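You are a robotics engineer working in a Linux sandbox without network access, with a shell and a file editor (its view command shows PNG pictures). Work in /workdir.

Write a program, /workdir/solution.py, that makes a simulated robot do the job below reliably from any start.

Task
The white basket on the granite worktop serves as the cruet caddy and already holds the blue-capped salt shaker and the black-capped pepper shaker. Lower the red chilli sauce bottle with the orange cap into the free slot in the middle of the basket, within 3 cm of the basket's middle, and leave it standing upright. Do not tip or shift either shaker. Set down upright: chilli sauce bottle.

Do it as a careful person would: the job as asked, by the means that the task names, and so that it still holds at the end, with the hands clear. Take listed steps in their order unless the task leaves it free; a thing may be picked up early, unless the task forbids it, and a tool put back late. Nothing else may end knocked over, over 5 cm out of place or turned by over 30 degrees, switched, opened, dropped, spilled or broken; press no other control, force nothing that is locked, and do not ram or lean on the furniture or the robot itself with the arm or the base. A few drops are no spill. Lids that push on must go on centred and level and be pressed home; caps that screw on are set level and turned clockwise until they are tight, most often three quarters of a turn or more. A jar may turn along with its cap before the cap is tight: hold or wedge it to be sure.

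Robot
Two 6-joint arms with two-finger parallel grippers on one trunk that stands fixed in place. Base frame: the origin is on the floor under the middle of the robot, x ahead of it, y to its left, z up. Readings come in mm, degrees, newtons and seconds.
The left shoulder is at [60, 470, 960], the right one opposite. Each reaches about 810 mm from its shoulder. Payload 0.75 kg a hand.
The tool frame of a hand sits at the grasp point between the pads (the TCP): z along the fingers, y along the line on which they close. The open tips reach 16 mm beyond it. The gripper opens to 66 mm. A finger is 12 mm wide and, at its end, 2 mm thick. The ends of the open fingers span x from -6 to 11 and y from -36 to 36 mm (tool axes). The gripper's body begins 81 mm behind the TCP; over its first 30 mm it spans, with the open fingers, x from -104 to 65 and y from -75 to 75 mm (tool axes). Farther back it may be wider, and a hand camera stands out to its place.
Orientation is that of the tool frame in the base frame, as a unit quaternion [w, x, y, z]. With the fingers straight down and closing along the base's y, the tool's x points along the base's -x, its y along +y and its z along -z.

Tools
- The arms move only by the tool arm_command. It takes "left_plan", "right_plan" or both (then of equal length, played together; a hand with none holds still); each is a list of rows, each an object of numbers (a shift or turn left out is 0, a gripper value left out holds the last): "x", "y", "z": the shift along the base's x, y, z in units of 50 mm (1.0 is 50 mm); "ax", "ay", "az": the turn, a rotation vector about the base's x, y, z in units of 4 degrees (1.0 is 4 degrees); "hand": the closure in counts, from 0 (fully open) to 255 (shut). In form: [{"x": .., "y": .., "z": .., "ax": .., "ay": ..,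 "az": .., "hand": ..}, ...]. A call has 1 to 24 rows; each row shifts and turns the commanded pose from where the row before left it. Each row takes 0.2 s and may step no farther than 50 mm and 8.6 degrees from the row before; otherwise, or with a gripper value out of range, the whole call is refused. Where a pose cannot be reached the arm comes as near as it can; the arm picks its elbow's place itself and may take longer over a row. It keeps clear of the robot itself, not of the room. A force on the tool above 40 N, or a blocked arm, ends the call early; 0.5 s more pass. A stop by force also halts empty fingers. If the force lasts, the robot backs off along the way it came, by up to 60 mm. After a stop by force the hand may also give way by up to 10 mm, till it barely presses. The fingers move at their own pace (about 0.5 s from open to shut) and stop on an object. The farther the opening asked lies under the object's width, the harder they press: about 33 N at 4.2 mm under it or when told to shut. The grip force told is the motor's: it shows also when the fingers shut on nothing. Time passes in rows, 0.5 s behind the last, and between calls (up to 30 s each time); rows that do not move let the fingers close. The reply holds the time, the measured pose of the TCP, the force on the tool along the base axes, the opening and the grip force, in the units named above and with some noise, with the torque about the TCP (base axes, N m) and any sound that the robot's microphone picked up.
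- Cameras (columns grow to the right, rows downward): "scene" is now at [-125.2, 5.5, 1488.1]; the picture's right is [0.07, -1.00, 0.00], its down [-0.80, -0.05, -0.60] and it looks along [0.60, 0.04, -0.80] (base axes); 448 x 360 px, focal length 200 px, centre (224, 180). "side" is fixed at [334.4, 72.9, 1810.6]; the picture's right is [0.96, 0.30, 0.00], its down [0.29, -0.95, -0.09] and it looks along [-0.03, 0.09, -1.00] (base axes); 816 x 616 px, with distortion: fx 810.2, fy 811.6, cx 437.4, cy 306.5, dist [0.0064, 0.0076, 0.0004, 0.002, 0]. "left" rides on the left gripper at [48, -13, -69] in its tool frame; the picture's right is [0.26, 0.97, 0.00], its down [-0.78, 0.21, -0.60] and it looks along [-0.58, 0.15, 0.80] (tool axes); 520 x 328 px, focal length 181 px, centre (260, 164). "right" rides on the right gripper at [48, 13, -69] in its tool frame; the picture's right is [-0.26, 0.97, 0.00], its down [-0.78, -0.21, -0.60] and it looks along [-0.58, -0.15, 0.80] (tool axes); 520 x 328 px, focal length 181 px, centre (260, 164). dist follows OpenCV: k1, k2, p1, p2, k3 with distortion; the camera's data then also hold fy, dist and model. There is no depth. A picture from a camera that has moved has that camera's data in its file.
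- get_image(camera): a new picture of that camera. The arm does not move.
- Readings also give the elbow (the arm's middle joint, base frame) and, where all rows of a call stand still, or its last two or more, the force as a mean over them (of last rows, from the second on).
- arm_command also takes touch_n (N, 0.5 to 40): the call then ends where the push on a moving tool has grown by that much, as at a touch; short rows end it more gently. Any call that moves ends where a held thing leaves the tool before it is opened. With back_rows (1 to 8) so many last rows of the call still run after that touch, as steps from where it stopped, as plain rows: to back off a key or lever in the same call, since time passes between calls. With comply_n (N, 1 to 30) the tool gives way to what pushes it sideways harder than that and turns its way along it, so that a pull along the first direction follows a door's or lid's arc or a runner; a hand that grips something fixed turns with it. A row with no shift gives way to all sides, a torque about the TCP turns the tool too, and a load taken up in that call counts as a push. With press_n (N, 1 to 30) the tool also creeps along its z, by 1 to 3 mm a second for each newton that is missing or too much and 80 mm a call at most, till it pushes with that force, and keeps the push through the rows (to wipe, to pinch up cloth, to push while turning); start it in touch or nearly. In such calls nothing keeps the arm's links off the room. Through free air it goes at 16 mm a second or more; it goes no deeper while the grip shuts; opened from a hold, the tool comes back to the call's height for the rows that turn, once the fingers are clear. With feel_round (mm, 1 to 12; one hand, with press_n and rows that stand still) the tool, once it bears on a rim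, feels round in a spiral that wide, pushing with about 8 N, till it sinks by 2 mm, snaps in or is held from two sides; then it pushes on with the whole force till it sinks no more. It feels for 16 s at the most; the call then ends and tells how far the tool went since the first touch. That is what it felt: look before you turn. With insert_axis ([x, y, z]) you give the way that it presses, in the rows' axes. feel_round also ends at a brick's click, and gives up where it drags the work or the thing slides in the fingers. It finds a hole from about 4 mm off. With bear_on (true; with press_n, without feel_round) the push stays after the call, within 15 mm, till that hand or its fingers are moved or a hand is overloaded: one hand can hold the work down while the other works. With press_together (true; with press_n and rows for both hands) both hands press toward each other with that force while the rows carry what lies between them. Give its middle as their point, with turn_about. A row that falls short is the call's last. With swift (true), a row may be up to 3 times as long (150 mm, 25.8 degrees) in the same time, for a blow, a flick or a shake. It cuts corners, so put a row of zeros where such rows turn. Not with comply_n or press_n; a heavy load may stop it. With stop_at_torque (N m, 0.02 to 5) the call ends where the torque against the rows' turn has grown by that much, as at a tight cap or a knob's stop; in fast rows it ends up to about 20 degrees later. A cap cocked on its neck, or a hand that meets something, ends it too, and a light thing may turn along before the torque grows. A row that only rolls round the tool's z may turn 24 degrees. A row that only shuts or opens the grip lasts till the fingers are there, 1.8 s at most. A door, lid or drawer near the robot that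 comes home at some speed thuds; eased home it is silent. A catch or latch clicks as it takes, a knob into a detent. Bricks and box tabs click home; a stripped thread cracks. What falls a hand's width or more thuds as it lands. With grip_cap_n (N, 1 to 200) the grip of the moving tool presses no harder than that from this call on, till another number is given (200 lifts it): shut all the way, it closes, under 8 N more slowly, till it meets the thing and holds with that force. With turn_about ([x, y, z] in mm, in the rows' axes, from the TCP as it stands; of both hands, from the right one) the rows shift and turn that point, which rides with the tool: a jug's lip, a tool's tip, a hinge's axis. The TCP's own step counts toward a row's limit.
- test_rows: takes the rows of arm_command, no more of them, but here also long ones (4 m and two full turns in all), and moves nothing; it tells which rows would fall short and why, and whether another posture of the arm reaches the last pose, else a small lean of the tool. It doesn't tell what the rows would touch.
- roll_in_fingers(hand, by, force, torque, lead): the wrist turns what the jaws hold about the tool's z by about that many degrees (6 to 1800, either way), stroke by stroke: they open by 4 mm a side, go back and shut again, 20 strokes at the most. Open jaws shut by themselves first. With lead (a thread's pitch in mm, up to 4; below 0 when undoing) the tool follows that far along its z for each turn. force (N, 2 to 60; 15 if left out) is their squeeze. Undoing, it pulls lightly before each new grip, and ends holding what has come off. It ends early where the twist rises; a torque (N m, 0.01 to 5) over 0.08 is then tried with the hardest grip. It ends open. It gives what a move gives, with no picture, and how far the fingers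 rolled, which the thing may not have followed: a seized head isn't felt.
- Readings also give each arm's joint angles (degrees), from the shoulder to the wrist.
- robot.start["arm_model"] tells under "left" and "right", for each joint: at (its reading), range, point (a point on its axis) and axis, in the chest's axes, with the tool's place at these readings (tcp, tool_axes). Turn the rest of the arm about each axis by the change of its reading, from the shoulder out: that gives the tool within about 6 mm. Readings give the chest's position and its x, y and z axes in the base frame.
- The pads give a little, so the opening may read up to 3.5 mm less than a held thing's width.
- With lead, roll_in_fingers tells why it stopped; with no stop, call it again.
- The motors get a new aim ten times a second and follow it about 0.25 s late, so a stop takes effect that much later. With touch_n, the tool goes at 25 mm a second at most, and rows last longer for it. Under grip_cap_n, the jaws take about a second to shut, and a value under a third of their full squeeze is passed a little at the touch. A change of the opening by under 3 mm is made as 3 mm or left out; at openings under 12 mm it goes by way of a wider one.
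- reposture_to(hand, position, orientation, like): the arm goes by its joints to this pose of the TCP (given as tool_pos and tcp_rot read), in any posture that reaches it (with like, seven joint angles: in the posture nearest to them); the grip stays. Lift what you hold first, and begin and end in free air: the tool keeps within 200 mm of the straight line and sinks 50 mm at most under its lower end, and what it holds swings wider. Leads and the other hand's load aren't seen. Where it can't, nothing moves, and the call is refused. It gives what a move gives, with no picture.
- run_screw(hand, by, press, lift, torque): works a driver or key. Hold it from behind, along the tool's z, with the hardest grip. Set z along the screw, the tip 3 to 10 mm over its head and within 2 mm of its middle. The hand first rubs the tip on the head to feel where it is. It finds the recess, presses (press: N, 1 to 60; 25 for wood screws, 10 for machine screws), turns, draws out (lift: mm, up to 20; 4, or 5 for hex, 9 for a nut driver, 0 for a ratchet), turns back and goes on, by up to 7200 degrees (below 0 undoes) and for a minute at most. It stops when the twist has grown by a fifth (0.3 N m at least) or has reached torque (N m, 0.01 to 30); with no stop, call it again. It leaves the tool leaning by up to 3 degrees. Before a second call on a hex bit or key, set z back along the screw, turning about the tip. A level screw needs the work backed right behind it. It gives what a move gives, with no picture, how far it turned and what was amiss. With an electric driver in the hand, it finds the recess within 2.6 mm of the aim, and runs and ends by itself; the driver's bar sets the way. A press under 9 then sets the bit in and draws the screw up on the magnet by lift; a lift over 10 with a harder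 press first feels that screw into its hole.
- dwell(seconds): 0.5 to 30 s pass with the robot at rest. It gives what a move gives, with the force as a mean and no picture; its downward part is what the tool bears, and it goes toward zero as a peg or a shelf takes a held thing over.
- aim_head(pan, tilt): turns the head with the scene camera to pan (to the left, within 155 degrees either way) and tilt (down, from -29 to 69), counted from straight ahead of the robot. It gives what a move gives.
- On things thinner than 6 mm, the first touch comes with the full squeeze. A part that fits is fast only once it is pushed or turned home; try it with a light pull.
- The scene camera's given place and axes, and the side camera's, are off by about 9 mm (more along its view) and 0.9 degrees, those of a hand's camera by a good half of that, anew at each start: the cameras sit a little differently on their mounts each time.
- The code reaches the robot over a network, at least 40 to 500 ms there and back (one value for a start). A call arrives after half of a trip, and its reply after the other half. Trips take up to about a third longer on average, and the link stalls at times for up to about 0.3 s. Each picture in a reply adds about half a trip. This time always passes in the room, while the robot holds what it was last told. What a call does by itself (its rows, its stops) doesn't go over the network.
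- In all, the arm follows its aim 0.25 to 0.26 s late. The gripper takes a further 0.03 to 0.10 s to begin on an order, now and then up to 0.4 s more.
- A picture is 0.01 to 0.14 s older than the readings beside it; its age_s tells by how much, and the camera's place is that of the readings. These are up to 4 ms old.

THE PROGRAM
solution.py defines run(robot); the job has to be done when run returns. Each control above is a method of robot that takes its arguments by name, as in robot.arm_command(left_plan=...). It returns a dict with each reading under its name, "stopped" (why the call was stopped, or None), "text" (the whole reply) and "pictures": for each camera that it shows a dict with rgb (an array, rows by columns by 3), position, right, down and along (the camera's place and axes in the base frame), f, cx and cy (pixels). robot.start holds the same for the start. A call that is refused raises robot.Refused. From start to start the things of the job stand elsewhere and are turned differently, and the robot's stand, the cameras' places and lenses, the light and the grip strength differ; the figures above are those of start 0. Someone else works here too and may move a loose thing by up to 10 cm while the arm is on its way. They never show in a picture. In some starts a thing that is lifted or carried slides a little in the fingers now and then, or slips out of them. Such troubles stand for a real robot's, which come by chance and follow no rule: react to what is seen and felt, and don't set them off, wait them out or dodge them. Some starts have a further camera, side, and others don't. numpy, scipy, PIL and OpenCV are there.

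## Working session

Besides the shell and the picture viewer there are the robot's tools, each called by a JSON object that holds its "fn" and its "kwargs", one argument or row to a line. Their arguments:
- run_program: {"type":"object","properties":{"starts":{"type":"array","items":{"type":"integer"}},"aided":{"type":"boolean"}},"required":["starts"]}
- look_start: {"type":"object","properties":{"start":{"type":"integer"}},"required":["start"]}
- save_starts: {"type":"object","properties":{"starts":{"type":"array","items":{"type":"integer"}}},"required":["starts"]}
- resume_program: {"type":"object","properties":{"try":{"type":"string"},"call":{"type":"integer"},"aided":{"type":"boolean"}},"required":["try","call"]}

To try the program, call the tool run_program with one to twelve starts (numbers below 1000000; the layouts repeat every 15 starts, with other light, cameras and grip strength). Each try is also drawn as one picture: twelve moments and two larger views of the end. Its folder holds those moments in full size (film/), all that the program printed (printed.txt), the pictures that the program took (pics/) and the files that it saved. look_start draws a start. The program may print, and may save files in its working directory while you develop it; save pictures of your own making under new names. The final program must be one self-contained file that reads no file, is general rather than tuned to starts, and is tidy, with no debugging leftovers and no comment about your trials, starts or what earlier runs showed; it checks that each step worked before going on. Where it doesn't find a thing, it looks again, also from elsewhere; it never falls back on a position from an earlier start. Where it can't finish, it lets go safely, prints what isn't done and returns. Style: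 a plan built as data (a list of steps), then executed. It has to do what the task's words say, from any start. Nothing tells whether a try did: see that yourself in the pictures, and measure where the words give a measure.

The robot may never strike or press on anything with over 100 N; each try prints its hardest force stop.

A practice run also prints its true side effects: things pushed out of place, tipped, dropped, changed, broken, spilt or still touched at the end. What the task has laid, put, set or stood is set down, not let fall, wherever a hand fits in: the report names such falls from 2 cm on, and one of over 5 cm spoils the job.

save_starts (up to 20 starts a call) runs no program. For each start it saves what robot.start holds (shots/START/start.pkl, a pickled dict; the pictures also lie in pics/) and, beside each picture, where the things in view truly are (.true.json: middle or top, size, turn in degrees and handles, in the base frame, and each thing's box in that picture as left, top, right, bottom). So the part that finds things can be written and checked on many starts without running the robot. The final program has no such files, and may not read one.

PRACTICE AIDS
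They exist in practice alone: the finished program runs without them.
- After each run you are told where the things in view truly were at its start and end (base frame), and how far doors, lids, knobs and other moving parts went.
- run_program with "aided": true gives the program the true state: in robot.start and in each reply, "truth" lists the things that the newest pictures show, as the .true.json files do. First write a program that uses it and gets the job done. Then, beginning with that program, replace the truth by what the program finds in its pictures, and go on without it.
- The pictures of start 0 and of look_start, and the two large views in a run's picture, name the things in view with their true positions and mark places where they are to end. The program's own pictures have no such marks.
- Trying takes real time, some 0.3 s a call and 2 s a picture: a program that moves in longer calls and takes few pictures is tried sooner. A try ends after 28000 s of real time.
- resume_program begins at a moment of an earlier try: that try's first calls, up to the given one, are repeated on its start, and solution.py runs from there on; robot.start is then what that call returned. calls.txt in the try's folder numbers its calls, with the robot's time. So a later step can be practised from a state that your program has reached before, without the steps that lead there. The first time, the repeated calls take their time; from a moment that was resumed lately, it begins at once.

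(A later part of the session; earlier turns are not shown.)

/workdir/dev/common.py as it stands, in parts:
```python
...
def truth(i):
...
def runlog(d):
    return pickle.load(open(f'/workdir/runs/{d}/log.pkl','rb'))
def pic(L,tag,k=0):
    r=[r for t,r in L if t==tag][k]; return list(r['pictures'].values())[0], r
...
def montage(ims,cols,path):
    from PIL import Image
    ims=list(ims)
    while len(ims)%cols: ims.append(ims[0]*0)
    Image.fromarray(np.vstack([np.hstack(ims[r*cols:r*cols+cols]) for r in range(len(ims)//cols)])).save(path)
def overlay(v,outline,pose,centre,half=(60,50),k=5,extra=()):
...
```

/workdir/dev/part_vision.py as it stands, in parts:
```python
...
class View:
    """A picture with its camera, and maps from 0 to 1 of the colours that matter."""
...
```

View /workdir/dev/m.png

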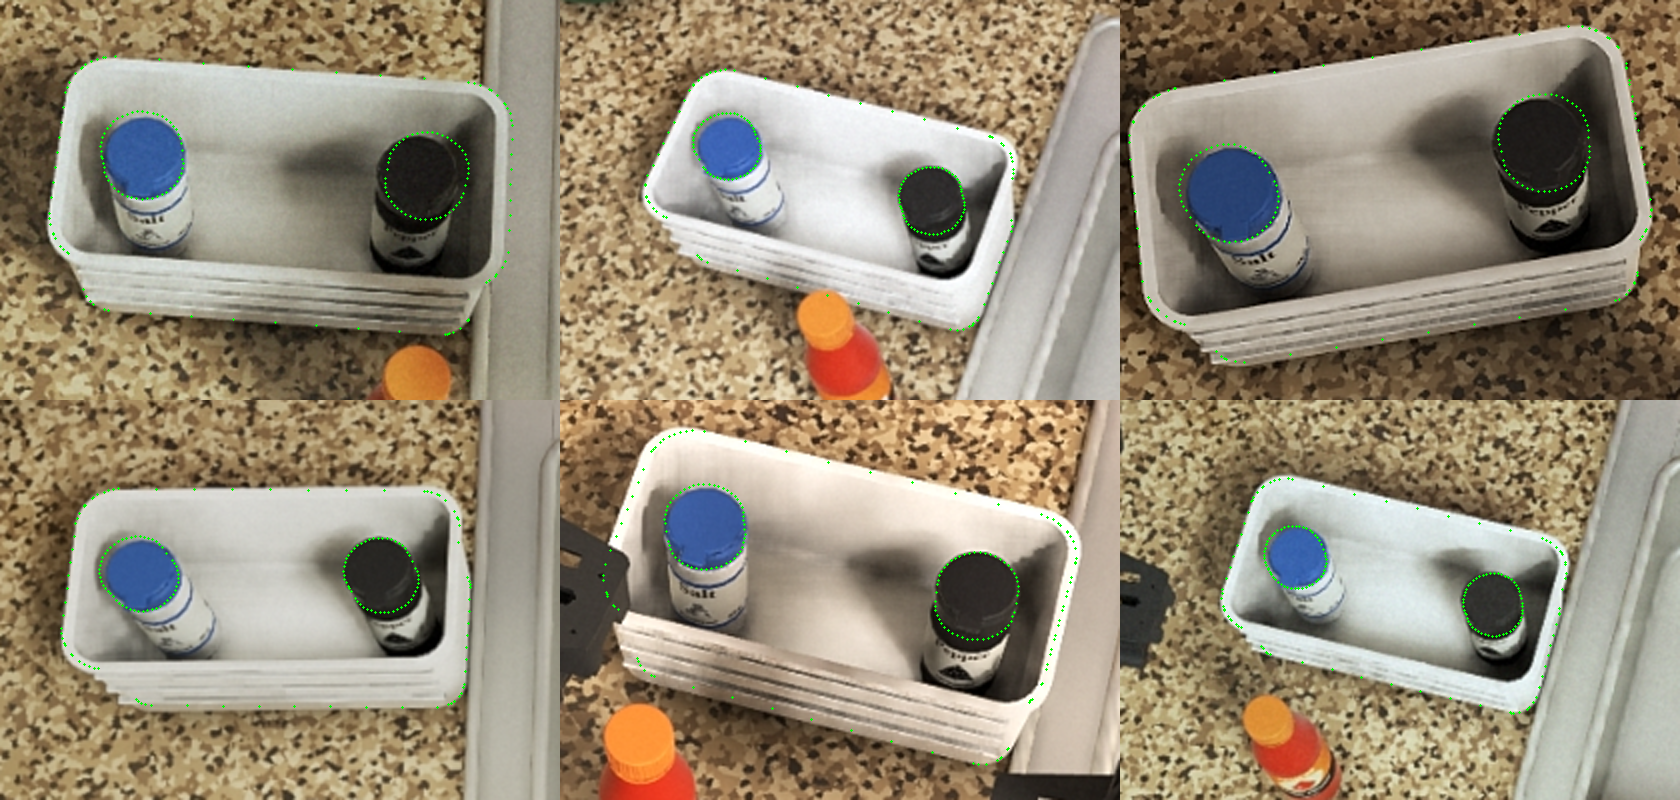

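```bash
cd /workdir; ls; ls dev runs; cat dev/part_vision.py
```

```text
dev
pics
runs
shots
solution.py
start0
dev:
camoff.pkl
common.py
fing.py
fing2.py
m.png
m_crop.png
m_left.png
m_scene.png
m_side.png
part_vision.py
prof.py
show.py
t_bask.py
t_scene.py
vis0.py

runs:
002_start0
003_start0
004_start1
004_start10
004_start11
004_start12
004_start2
004_start3
004_start4
004_start5
004_start6
004_start7
004_start8
004_start9
"""Stand the chilli sauce bottle in the free slot of the cruet basket.

The head camera finds the things and lines the bottle up with the basket; the
hand camera guides the grip and watches the bottle in the fingers. Lengths are
in mm and angles in degrees. The job is the list PLAN at the end of the file.
"""
from collections import namedtuple
from functools import cached_property

import cv2
import numpy as np
from scipy.ndimage import map_coordinates
from scipy.optimize import least_squares
from scipy.spatial.transform import Rotation

UP = np.array([0.0, 0.0, 1.0])

# The room and the things.
WORKTOP = 880.0
BASKET_FLOOR = WORKTOP + 4
SHAKER_TOP = WORKTOP + 104
SHAKER_FROM_MIDDLE = 75.0
BOTTLE_PROFILE = np.array([  # height over the foot, radius
    (0, 21), (4, 24), (90, 24), (106, 23.6), (112, 22), (124, 18.6), (136, 15.3), (142, 13.7),
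    (149.5, 12.8), (150, 15.6), (151.5, 15.6), (152, 13), (155.5, 13), (156, 16.2), (170, 16.2),
    (171, 15.2)])
BOTTLE_RADIUS = 24.0
BOTTLE_MIDDLE = 85.0
BOTTLE_TOP = 171.0
LABEL_TOP = 88.0

# Outline of a fingertip in tool axes: its two corners, and the edges that run back from them.
TIP_CORNERS_X = (7.4, -2.5)
TIP_Z = 16.0
TIP_EDGES = ((0.217, 0.403, -1.0), (-0.344, 0.089, -1.0))


# ---------------------------------------------------------------- geometry

def unit(v):
    return v / np.maximum(np.linalg.norm(v, axis=-1, keepdims=True), 1e-9)


def ramp(x, low, high):
    return np.clip((x - low) / (high - low), 0.0, 1.0)


def turn(degrees):
    """Rotation matrices of rotation vectors."""
    return Rotation.from_rotvec(degrees, degrees=True).as_matrix()


def angle_between(a, b):
    return float(np.degrees(np.arccos(np.clip(unit(a) @ unit(b), -1, 1))))


def swing(a, b):
    """The rotation vector of the shortest turn that takes direction a to direction b."""
    return unit(np.cross(a, b)) * angle_between(a, b)


def level(v):
    return v * [1.0, 1.0, 0.0]


def grid(*axes):
    return np.stack(np.meshgrid(*axes, indexing="ij"), -1).reshape(-1, len(axes))


def span(half, step):
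    return np.arange(-(half // step), half // step + 1) * float(step)


class Pose(namedtuple("Pose", "origin axes")):
    """A frame, or an array of frames; the columns of axes are its x, y and z."""

    @property
    def z(self):
        return self.axes[..., 2]

    def place(self, points):
        """Points given in this frame, in the outer one."""
        return points @ np.swapaxes(self.axes, -1, -2) + self.origin[..., None, :]

    def moved(self, change):
        """Shifted by change[:3] and turned about its origin by change[3:], in the outer axes."""
        return Pose(self.origin + change[..., :3], turn(change[..., 3:]) @ self.axes)

    def shifted(self, shift):
        return Pose(self.origin + shift, self.axes)

    def times(self, inner):
        return Pose(self.origin + self.axes @ inner.origin, self.axes @ inner.axes)

    def inverse(self):
        return Pose(-self.axes.T @ self.origin, self.axes.T)


def bottle_point(bottle, height):
    """The point on a bottle's axis at this height over its foot; its pose is that of its middle."""
    return bottle.origin + (height - BOTTLE_MIDDLE) * bottle.z


# ---------------------------------------------------------------- pictures

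def camera_pose(picture):
    axes = np.array([picture["right"], picture["down"], picture["along"]], float).T
    return Pose(np.array(picture["position"], float), axes)


class View:
    """A picture with its camera, and maps from 0 to 1 of the colours that matter."""

    def __init__(self, picture, camera=None):
        self.camera = camera or camera_pose(picture)
        self.focal = float(picture["f"])
        self.centre = np.array([picture["cx"], picture["cy"]]) - 0.5
        self.rgb = np.asarray(picture["rgb"], np.float32)
        self.r, self.g, self.b = np.moveaxis(self.rgb, 2, 0)

    def project(self, points):
        local = (points - self.camera.origin) @ self.camera.axes
        return self.centre + self.focal * local[..., :2] / np.maximum(local[..., 2:], 15.0)

    def on_level(self, pixels, height):
        """Where the rays through these pixels come down to a height."""
        rays = np.c_[(pixels - self.centre) / self.focal, np.ones(len(pixels))] @ self.camera.axes.T
        length = (height - self.camera.origin[2]) / np.minimum(rays[:, 2], -1e-3)
        return self.camera.origin + rays * length[:, None]

    @cached_property
    def warmth(self):
        return (self.r - self.b) / (self.r + 25)

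    @cached_property
    def hue(self):
        """0 for red, 1 for yellow."""
        return (self.g - self.b) / np.maximum(self.r - self.b, 10)

    @cached_property
    def bottle(self):
        return ramp(self.warmth, 0.38, 0.75) * ramp(self.hue, 0.82, 0.66)

    @cached_property
    def yellowness(self):
        return ramp(self.g / (self.r + 10), 0.18, 0.5)

    @cached_property
    def red(self):
        return ramp(self.warmth, 0.42, 0.62) * ramp(self.hue, 0.28, 0.16)

    @cached_property
    def orange(self):
        return ramp(self.warmth, 0.55, 0.7) * ramp(self.hue, 0.16, 0.28) * ramp(self.hue, 0.8, 0.66)

    @cached_property
    def blue(self):
        return ramp((self.b - self.r) / (self.b + 25), 0.1, 0.55)

    @cached_property
    def black(self):
        return ramp(self.rgb.max(2), 130, 35)

    @cached_property
    def white(self):
        return ramp(self.warmth, 0.5, -0.05) * ramp(self.b, 50, 150)


def sample(cue, pixels):
    """Values of a map at these pixels, NaN outside the picture."""
    return map_coordinates(cue, [pixels[..., 1], pixels[..., 0]], order=1, cval=np.nan)


def mean_seen(values):
    """Mean over the last axis of what lies in the picture; it fades when little does."""
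    count = np.isfinite(values).sum(-1)
    return np.nansum(values, -1) / np.maximum(count, 0.4 * values.shape[-1])


def pixels_of(cue, step):
    """Pixels well inside a map's colour, one for each square of step by step."""
    rows, columns = np.nonzero(cv2.blur(cue, (3, 3)) > 0.6)
    pixels = np.c_[columns, rows]
    return pixels[np.unique(pixels // step, axis=0, return_index=True)[1]].astype(float)


# ---------------------------------------------------------------- fitting outlines

def rings(heights, radii, half_length=0.0, half_width=0.0):
    """A solid as a stack of rings: circles, or rectangles with round corners."""
    angles = (np.arange(48) + 0.5) * np.pi / 24
    around = np.c_[np.cos(angles), np.sin(angles), 0 * angles]
    corners = np.sign(around) * [half_length, half_width, 0]
    stack = corners + np.reshape(radii, (-1, 1, 1)) * around + np.reshape(heights, (-1, 1, 1)) * UP
    if half_length:
        steps = np.linspace(0, 1, 8, endpoint=False)[:, None]
        between = stack[:, :, None] + steps * (np.roll(stack, -1, 1) - stack)[:, :, None]
        stack = between.reshape(len(stack), -1, 3)
    return stack


def silhouette(view, pose, stack):
    """The points of a stack of rings that lie on its outline, and the outline's normals there."""
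    pixels = view.project(pose.place(stack))
    low, size = pixels.min((0, 1)), np.ptp(pixels, axis=(0, 1))
    scale = min(500 / size.max(), 12.0)
    drawn = (pixels - low) * scale + 12
    mask = np.zeros((size[::-1] * scale).astype(int) + 25, np.uint8)
    for pair in zip(drawn, drawn[1:]):
        cv2.fillConvexPoly(mask, cv2.convexHull(np.int32(np.vstack(pair) * 16)), 1, shift=4)
    soft = cv2.GaussianBlur(np.float32(mask), (0, 0), 2.5)
    drawn = drawn.reshape(-1, 2)
    depth = sample(soft, drawn)
    chosen = np.argsort(depth)[:np.count_nonzero(depth < 0.68)]
    chosen = chosen[np.unique(drawn[chosen] // 8, axis=0, return_index=True)[1]]
    slopes = [sample(soft, drawn[chosen] - d) - sample(soft, drawn[chosen] + d) for d in np.eye(2)]
    return stack.reshape(-1, 3)[chosen], unit(np.stack(slopes, 1))


def nearest_edges(cue, pixels, normals, window):
    """Along each normal, the place within the window where a map falls most, and by how much."""
    step, kernel = 0.5, np.array([1, 2, 2, 1, 0, -1, -2, -2, -1]) / 6
    along = span(window + 2, step)
    profiles = sample(cue, pixels[:, None] + along[:, None] * normals[:, None])
    fall = np.nan_to_num(np.lib.stride_tricks.sliding_window_view(profiles, 9, axis=1) @ kernel)
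    along = along[4:-4]
    best = np.clip(np.argmax(fall * np.exp(-0.25 * (along / window) ** 2), 1), 1, len(along) - 2)
    before, peak, after = (fall[np.arange(len(best)), best + k] for k in (-1, 0, 1))
    fine = np.clip(0.5 * (before - after) / np.minimum(before - 2 * peak + after, -1e-6), -1, 1)
    return pixels + (along[best] + step * fine)[:, None] * normals, peak


def fit_outline(view, outline, expected, change, spread, windows):
    """Moves a model from expected.moved(change) until its outline lies on the picture's edges.

    outline(view, pose) lists the model's edges as (map, points, normals). spread tells how far
    each of the six parts of the change may stray from 0. Returns the pose, and the share of
    the outline in view that lies on an edge.
    """
    for window in windows:
        pose = expected.moved(change)
        parts = [(points, normals, *nearest_edges(cue, view.project(pose.place(points)), normals, window))
                 for cue, points, normals in outline(view, pose)]
        points, normals, edges, strength = (np.concatenate(column) for column in zip(*parts))
        weights = ramp(strength, 0.12, 0.45)

        def gaps(x):
            return ((view.project(expected.moved(x).place(points)) - edges) * normals).sum(1)

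        def residuals(x):
            robust = np.arcsinh(gaps(x) * 4 / window) * window / 4
            return np.r_[robust * weights / np.sqrt(1 + (robust * 2 / window) ** 2), 0.5 * x / spread]

        change = least_squares(residuals, change, x_scale=np.minimum(spread, 5), max_nfev=15).x
    in_view = np.isfinite(sample(view.r, edges))
    on_edge = in_view & (np.abs(gaps(change)) < 1.2) & (strength > 0.15)
    return expected.moved(change), on_edge.sum() / max(in_view.sum(), 10)


# ---------------------------------------------------------------- the bottle

def bottle_radius(height):
    return np.interp(height, *BOTTLE_PROFILE.T)


BOTTLE_HEIGHTS = np.union1d(BOTTLE_PROFILE[:, 0], np.arange(0.0, BOTTLE_TOP, 3))
BOTTLE_RINGS = rings(BOTTLE_HEIGHTS - BOTTLE_MIDDLE, bottle_radius(BOTTLE_HEIGHTS))
LABEL_RING = rings([LABEL_TOP - BOTTLE_MIDDLE], [BOTTLE_RADIUS])[0]


def bottle_outline(view, pose):
    """The bottle's silhouette, and the upper edge of its label."""
    eye = pose.inverse().place(view.camera.origin[None])[0]
    facing = LABEL_RING[unit(level(LABEL_RING)) @ unit(level(eye)) > 0.55]
    along = np.cross(UP, unit(facing))
    tangent = unit(view.project(pose.place(facing + along)) - view.project(pose.place(facing)))
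    rise = view.project(pose.place(facing + UP)) - view.project(pose.place(facing))
    normals = unit(rise - tangent * (rise * tangent).sum(1, keepdims=True))
    return [(view.bottle, *silhouette(view, pose, BOTTLE_RINGS)), (view.yellowness, facing, normals)]


def bottle_likeness(view, poses):
    """From 0 to 1: are the colours right for a bottle at these poses, on it and beside it?"""
    side = unit(np.cross(poses.z, view.camera.origin - poses.origin))
    frames = Pose(poses.origin, np.stack([np.cross(side, poses.z), side, poses.z], -1))

    def seen(cue, heights, angles, outside=0.0):
        height, angle = grid(heights, np.radians(angles)).T
        radius = bottle_radius(height) + outside
        points = np.c_[radius * np.cos(angle), radius * np.sin(angle), height - BOTTLE_MIDDLE]
        return mean_seen(sample(cue, view.project(frames.place(points))))

    return (0.35 * seen(view.red, (96, 108, 120), (-45, 0, 45))
            + 0.25 * seen(view.orange, (160, 169), (-40, 0, 40))
            + 0.10 * seen(view.orange, (80,), (-45, -15, 15, 45))
            + 0.05 * seen(view.red, (7,), (-40, 0, 40))
            + 0.25 * seen(1 - np.maximum(view.red, view.orange), (70, 100, 125, 140, 165), (-90, 90), 7))


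Sighting = namedtuple("Sighting", "pose likeness outline")


def fit_bottle(view, expected, changes, spread, windows):
    """The bottle's pose, from the best of these changes to the expected one."""
    best = changes[np.argmax(bottle_likeness(view, expected.moved(changes)))]
    pose, outline = fit_outline(view, bottle_outline, expected, best, np.array(spread, float), windows)
    return Sighting(pose, float(bottle_likeness(view, pose)), outline)


def is_sure(sighting):
    return sighting.likeness > 0.6 and sighting.outline > 0.45


def bottle_near(view, expected, within, lean):
    """The bottle in a close view, within a distance and an angle of where it is expected."""
    step = max(within / 6, 3.0)
    shifts = grid(span(within, step * 1.5), span(within, step), span(within, step))
    toward = unit(expected.origin - view.camera.origin)
    side = unit(np.cross(expected.z, toward))
    shifts = shifts @ np.array([toward, side, np.cross(toward, side)])
    changes = np.vstack([np.c_[shifts, np.tile(a * toward, (len(shifts), 1))] for a in span(lean, 5)])
    return fit_bottle(view, expected, changes, [within] * 3 + [lean / 2] * 3, (10, 6, 4, 3, 2, 2))


def on_worktop(points):
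    """Is this within the part of the worktop that the arm can work on?"""
    return (np.abs(points[..., 0] - 500) < 350) & (np.abs(points[..., 1] - 250) < 450)


def bottle_standing(view):
    """The bottle, taken to stand upright somewhere on the worktop."""
    spots = view.on_level(pixels_of(view.red, 1), WORKTOP + 115)
    spots = level(spots[on_worktop(spots)])
    if not len(spots):
        return Sighting(None, 0.0, 0.0)
    spots = np.unique(np.round((spots[:, None] + level(grid(span(24, 8), span(8, 8), [0]))) / 4)
                      .reshape(-1, 3), axis=0) * 4
    expected = Pose((WORKTOP + BOTTLE_MIDDLE) * UP, np.eye(3))
    return fit_bottle(view, expected, np.c_[spots, 0 * spots], [1e4, 1e4, 0.1, 0.1, 0.1, 0.1], (3, 2, 2))


# ---------------------------------------------------------------- the basket

# In the basket's frame the origin is on the worktop under its middle and x points to the salt.
BASKET_RINGS = rings([0, 84, 85, 90], [18, 22, 26, 26], 94, 34)
CAP_RINGS = rings(SHAKER_TOP - WORKTOP - np.array([20, 10, 2, 0]), [21, 21, 21, 19])
SALT = np.array([SHAKER_FROM_MIDDLE, 0, 0])


def basket_outline(view, pose):
    return [(view.white, *silhouette(view, pose, BASKET_RINGS)),
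            (view.blue, *silhouette(view, pose, CAP_RINGS + SALT)),
            (view.black, *silhouette(view, pose, CAP_RINGS - SALT))]


def basket_likeness(view, poses):
    """From 0 to 1 each: is there a blue cap, a black cap, and a white rim round them?"""
    cap = rings([SHAKER_TOP - WORKTOP], [12])[0, ::8]
    rim = rings([86], [21], 94, 34)[0]
    rim = rim[np.unique(rim // 20, axis=0, return_index=True)[1]]
    return np.array([mean_seen(sample(cue, view.project(poses.place(points))))
                     for cue, points in ((view.blue, cap + SALT), (view.black, cap - SALT), (view.white, rim))])


def find_basket(view):
    """The basket's pose, or None unless it is seen with a shaker at each end."""
    salts = view.on_level(pixels_of(view.blue, 1), SHAKER_TOP)
    salts = level(salts[on_worktop(salts)])[:400]
    if not len(salts):
        return None
    turns = np.arange(-180.0, 180, 3)[:, None] * UP
    middles = salts[:, None] - turn(turns) @ SALT
    changes = np.concatenate([middles, np.broadcast_to(turns, middles.shape)], -1).reshape(-1, 6)
    expected = Pose(WORKTOP * UP, np.eye(3))
    best = changes[np.argmax([1, 1, 2] @ basket_likeness(view, expected.moved(changes)))]
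    spread = np.array([1e4, 1e4, 0.1, 0.1, 0.1, 1e4])
    pose, outline = fit_outline(view, basket_outline, expected, best, spread, (4, 3, 2, 2))
    return pose if outline > 0.35 and basket_likeness(view, pose).min() > 0.35 else None


# ---------------------------------------------------------------- the hand camera's mount

def calibrate_mount(pictures, mount, opening):
    """The hand camera's true pose in the tool frame, from the open fingertips in its pictures.

    The fingers are dark in all the pictures, while what lies behind them changes.
    """
    view = View(dict(pictures[0], rgb=np.max([p["rgb"] for p in pictures], 0)), mount)
    points, directions = [], []
    for side in (-1, 1):
        outer, inner = (np.array([x, side * opening / 2, TIP_Z]) for x in TIP_CORNERS_X)
        back_outer, back_inner = np.array(TIP_EDGES) * [1, side, 1]
        for first, last, count in ((inner + 40 * back_inner, inner, 16), (inner, outer, 6),
                                   (outer, outer + 34 * back_outer, 16)):
            points.append(np.linspace(first, last, count + 2)[1:-1])
            directions.append(np.tile(side * unit(last - first), (count, 1)))
    points = np.vstack(points)
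    normals = unit(view.project(points + np.vstack(directions)) - view.project(points)) @ [[0, -1], [1, 0]]
    shifts = grid(*[span(15, 1.5)] * 3)
    pixels = view.project(points + shifts[:, None])
    contrast = mean_seen(sample(view.black, pixels - 3 * normals) - sample(view.black, pixels + 3 * normals))
    fingers, outline = fit_outline(
        view, lambda *_: [(view.black, points - mount.origin, normals)], Pose(mount.origin, np.eye(3)),
        np.r_[shifts[np.argmax(contrast)], 0, 0, 0], np.array([5, 5, 5, 0.4, 0.4, 0.4]), (6, 4, 2, 2))
    if outline < 0.7:
        return None
    return Pose(mount.origin, np.eye(3)).times(fingers.inverse()).times(mount)
```

```bash
cd /workdir; cat solution.py; cat dev/common.py; cat dev/show.py; cat dev/t_scene.py; cat dev/t_bask.py
```

```text
import numpy as np, pickle
from scipy.spatial.transform import Rotation as Rot
SH={'left':np.array([60,470,960.]),'right':np.array([60,-470,960.])}
def quat(q): return Rot.from_quat([q[1],q[2],q[3],q[0]])
def aim(yaw,pitch):
    z=np.array([np.cos(yaw)*np.cos(pitch),np.sin(yaw)*np.cos(pitch),-np.sin(pitch)])
    y=np.array([-np.sin(yaw),np.cos(yaw),0])
    return Rot.from_matrix(np.c_[np.cross(y,z),y,z])
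def run(robot):
    log=[]; S={'r':robot.start}; W={}
    def upd(r):
        for o in r.get('truth',[]):
            if 'centre' in o: W[o['name']]=o
    def note(tag,r):
        S['r']=r; log.append((tag,r)); return r
    def go(tag,hand,p,R=None,step=25,hold=2,grip=None,**kw):
        r=S['r']; p0=np.array(r[hand+'_tool_pos']); R0=quat(r[hand+'_tcp_rot'])
        d=np.array(p)-p0; w=np.zeros(3) if R is None else np.degrees((R*R0.inv()).as_rotvec())
        n=int(min(22,max(1,np.ceil(np.linalg.norm(d)/step),np.ceil(np.linalg.norm(w)/6))))
        row=dict(zip(['x','y','z','ax','ay','az'],map(float,np.r_[d/50/n,w/4/n])))
        if grip is not None: row['hand']=grip
        r=robot.arm_command(**{hand+'_plan':[row]*n+[{}]*hold},**kw)
        r['cmd']=(hand,d,w,np.array(p))
        return note(tag,r)
    def pics(tag,cams=('left','scene')):
        for c in cams:
            r=robot.get_image(camera=c); log.append((tag+'_'+c,r)); upd(r)
    def radial(p):
        y=np.arctan2(*(np.array(p)-SH['left'])[1::-1]); return aim(y,np.radians(45)),np.array([np.cos(y),np.sin(y),0])
    def G(): b=W['chilli sauce bottle']['centre']; return np.array([b[0],b[1],1022.])
    def K(): b=W['white basket']['centre']; return np.array([b[0],b[1],1022.])
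    upd(robot.start); note('start',robot.start)
    try:
        if S['r']['right_tool_pos'][1]>-300: go('right away','right',[330,-400,1130])
        p=np.array(S['r']['left_tool_pos']); go('up','left',[p[0],p[1],max(p[2],1130)])
        go('park','left',[300,400,1160])
        note('head',robot.aim_head(pan=15,tilt=45)); pics('park')
        for i in range(3):
            g=G(); Rb,ub=radial(g)
            go('look','left',g-ub*90+[0,0,80],Rb); pics('look')
            if np.linalg.norm(G()-g)>5: continue
            go('near','left',g-ub*45+[0,0,30],Rb); go('near2','left',g-ub*45+[0,0,30],Rb); pics('near')
            if np.linalg.norm(G()-g)<=5: break
        go('in','left',g,Rb,step=12); go('in2','left',g,Rb); pics('in')
        note('shut',robot.arm_command(left_plan=[{'hand':255}]+[{}]*3)); pics('shut')
        go('lift0','left',g+[0,0,30],Rb,step=15); pics('lift0')
        go('lift','left',g+[0,0,125],Rb,step=15); pics('lift')
        t=K()+[0,0,125]; Rk,uk=radial(t)
        go('over','left',t,Rk,step=15); go('over2','left',t,Rk); pics('over')
        t=K()+[0,0,125]
        go('half','left',t-[0,0,45],Rk,step=10); pics('half')
        go('down','left',t-[0,0,90],Rk,step=10); pics('down')
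        r=go('touch','left',t-[0,0,135],Rk,step=5,hold=0,touch_n=5); pics('touch')
        note('open',robot.arm_command(left_plan=[{'hand':0}]+[{}]*3)); pics('open')
        go('back','left',np.array(S['r']['left_tool_pos'])-uk*80+[0,0,60]); pics('back')
    finally:
        pickle.dump(log,open('log.pkl','wb'))
import pickle, json, glob, numpy as np
def load(i):
    return pickle.load(open(f'/workdir/shots/{i}/start.pkl','rb'))
def truth(i):
    seen={}
    for f in glob.glob(f'/workdir/shots/{i}/pics/*.true.json'):
        for o in json.load(open(f))['things']:
            if 'centre' not in o: continue
            n=o['name']
            if n=='lid' and o['size'][0]>60: n='oats lid'
            seen[n]=o
    return seen
def runlog(d):
    return pickle.load(open(f'/workdir/runs/{d}/log.pkl','rb'))
def pic(L,tag,k=0):
    r=[r for t,r in L if t==tag][k]; return list(r['pictures'].values())[0], r
def reading_before(L,tag,k=0):
    last=None; n=0
    for t,r in L:
        if 'clock' in r: last=r
        if t==tag:
            if n==k: return last
            n+=1
def montage(ims,cols,path):
    from PIL import Image
    ims=list(ims)
    while len(ims)%cols: ims.append(ims[0]*0)
    Image.fromarray(np.vstack([np.hstack(ims[r*cols:r*cols+cols]) for r in range(len(ims)//cols)])).save(path)
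def overlay(v,outline,pose,centre,half=(60,50),k=5,extra=()):
    import cv2
    u=np.round(v.project(np.array(centre,float))).astype(int); x0,y0=max(u[0]-half[0],0),max(u[1]-half[1],0)
    crop=np.zeros((2*half[1],2*half[0],3),np.uint8); c=v.rgb[y0:y0+2*half[1],x0:x0+2*half[0]]; crop[:c.shape[0],:c.shape[1]]=c
    im=cv2.resize(crop,None,fx=k,fy=k,interpolation=cv2.INTER_CUBIC)
    for o,p in ((outline,pose),)+tuple(extra):
        if p is None: continue
        for cue,pts,n in o(v,p):
            for q in v.project(p.place(pts)): cv2.circle(im,tuple(np.round((q-[x0,y0]+.5)*k-.5).astype(int)),1,(0,255,0),-1)
    return im
import pickle, sys, numpy as np, glob
for d in sys.argv[1:]:
    L=pickle.load(open(d+'/log.pkl','rb')); print('=====',d)
    last=None
    for t,r in L:
        if 'clock' in r:
            last=r
            if r['stopped'] or 'sound' in r['text']: print('   !',t,r['stopped'],[l for l in r['text'].split('\n') if 'sound' in l])
        if t.endswith('_scene'):
            T={o['name']:o for o in r['truth'] if 'centre' in o}
            b=T.get('chilli sauce bottle'); k=T.get('white basket')
            print(f"{t[:-6]:6s} tcp",last['left_tool_pos'],'op',last['left_opening'],last['left_gripper_force'],'Fz',last['left_wrist_force'][2],'bot',b and (b['centre'],b['tilt']),'bask',k and k['centre'][:2])
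import sys,time; sys.path.insert(0,'/workdir/dev')
from common import *
from part_vision import *
np.set_printoptions(precision=2,suppress=True,linewidth=200)
E=[]
for i in range(1,13):
    L=runlog(f'004_start{i}'); line=f'{i:2d} '
    for t in ('park','back'):
        p,r=pic(L,t+'_scene'); v=View(p); T={o['name']:o for o in r['truth'] if 'centre' in o}
        t0=time.time(); s=bottle_standing(v); k=find_basket(v); dt=time.time()-t0
        eb=s.pose.origin[:2]-T['chilli sauce bottle']['centre'][:2]
        ek=k.origin[:2]-T['white basket']['centre'][:2] if k else np.nan
        line+=f"{t} eb {eb.round(0)} like {s.likeness:.2f} out {s.outline:.2f} rel {(ek-eb).round(1)} {basket_likeness(v,k) if k else None} {dt:.1f}s | "
    print(line)
import sys,time; sys.path.insert(0,'/workdir/dev')
from common import *
from part_vision import *
np.set_printoptions(precision=2,suppress=True,linewidth=200)
ims=[]
for i in (5,8,11,12,7,10):
    s=load(i); v=View(s['pictures']['side']); c=truth(i)['white basket']['centre']
    e=Pose(np.array([c[0],c[1],880.]),turn(90*UP))
    g=grid(span(30,3),span(30,3),[0],[0],[0],[0]); b=g[np.argmax(basket_likeness(v,e.moved(g)).sum(0))]
    p,o=fit_outline(v,basket_outline,e,b,np.array([20,20,10,1,1,1.]),(8,6,4,3,2))
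    ims.append(overlay(v,basket_outline,p,p.origin+50*UP,(140,100),2))
montage(ims,3,'/workdir/dev/m.png')
```

```bash
cd /workdir/dev; cat > t_view.py <<'E'
import sys; sys.path.insert(0,'/workdir/dev')
from common import *
from part_vision import *
L=runlog('004_start3')
print([t for t,r in L])
ims=[pic(L,t+'_left')[0]['rgb'] for t in ('look','near','in','lift','over','half','down','touch','back')]
montage(ims,3,'m.png')
E
python t_view.py; ls ../runs/004_start3; cat ../runs/004_start3/printed.txt | head -30
```

```text
['start', 'up', 'park', 'head', 'park_left', 'park_scene', 'look', 'look_left', 'look_scene', 'near', 'near2', 'near_left', 'near_scene', 'in', 'in2', 'in_left', 'in_scene', 'shut', 'shut_left', 'shut_scene', 'lift0', 'lift0_left', 'lift0_scene', 'lift', 'lift_left', 'lift_scene', 'over', 'over2', 'over_left', 'over_scene', 'half', 'half_left', 'half_scene', 'down', 'down_left', 'down_scene', 'touch', 'touch_left', 'touch_scene', 'open', 'open_left', 'open_scene', 'back', 'back_left', 'back_scene']
calls.txt
film
film.png
log.pkl
pics
printed.txt
solution.py
```

View /workdir/dev/m.png

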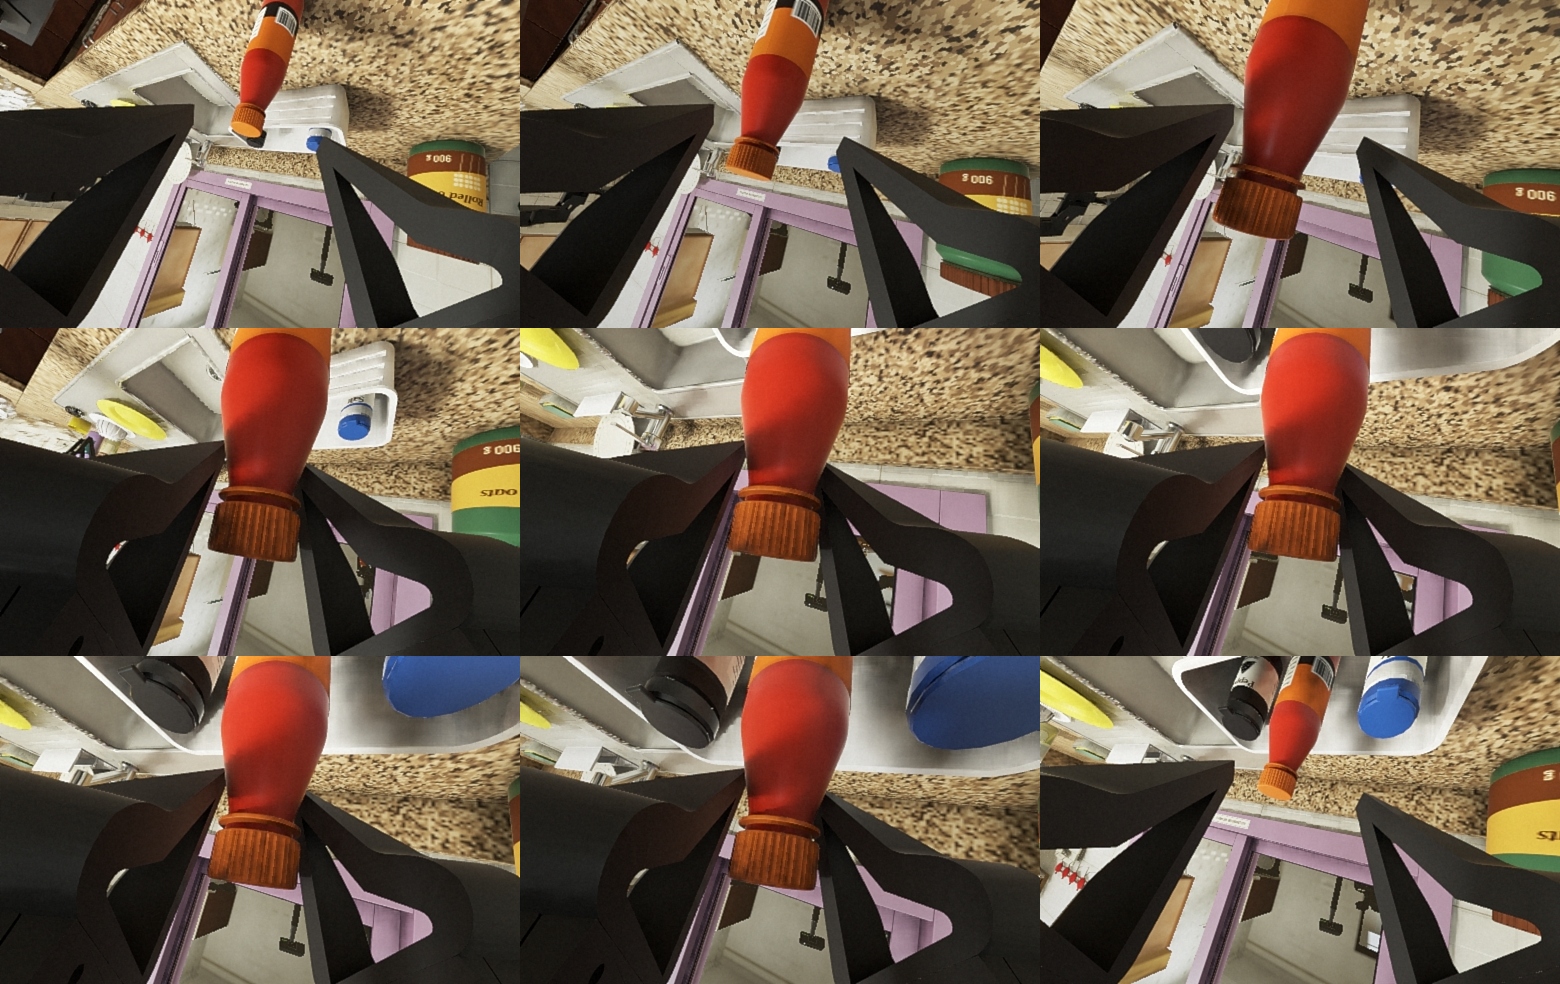

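```bash
cd /workdir/dev; cat > t_view.py <<'E'
import sys; sys.path.insert(0,'/workdir/dev')
from common import *
from part_vision import *
ims=[]
for i in (3,5,8,11):
  L=runlog(f'004_start{i}')
  c=np.array(truth(i)['white basket']['centre'],float)+[-10,0,60]
  for t in ('park','over','half','back'):
    v=View(pic(L,t+'_scene')[0])
    ims.append(overlay(v,None,None,c,(48,36),4))
montage(ims,4,'m.png')
E
python t_view.py
```

```text
(no output)
```

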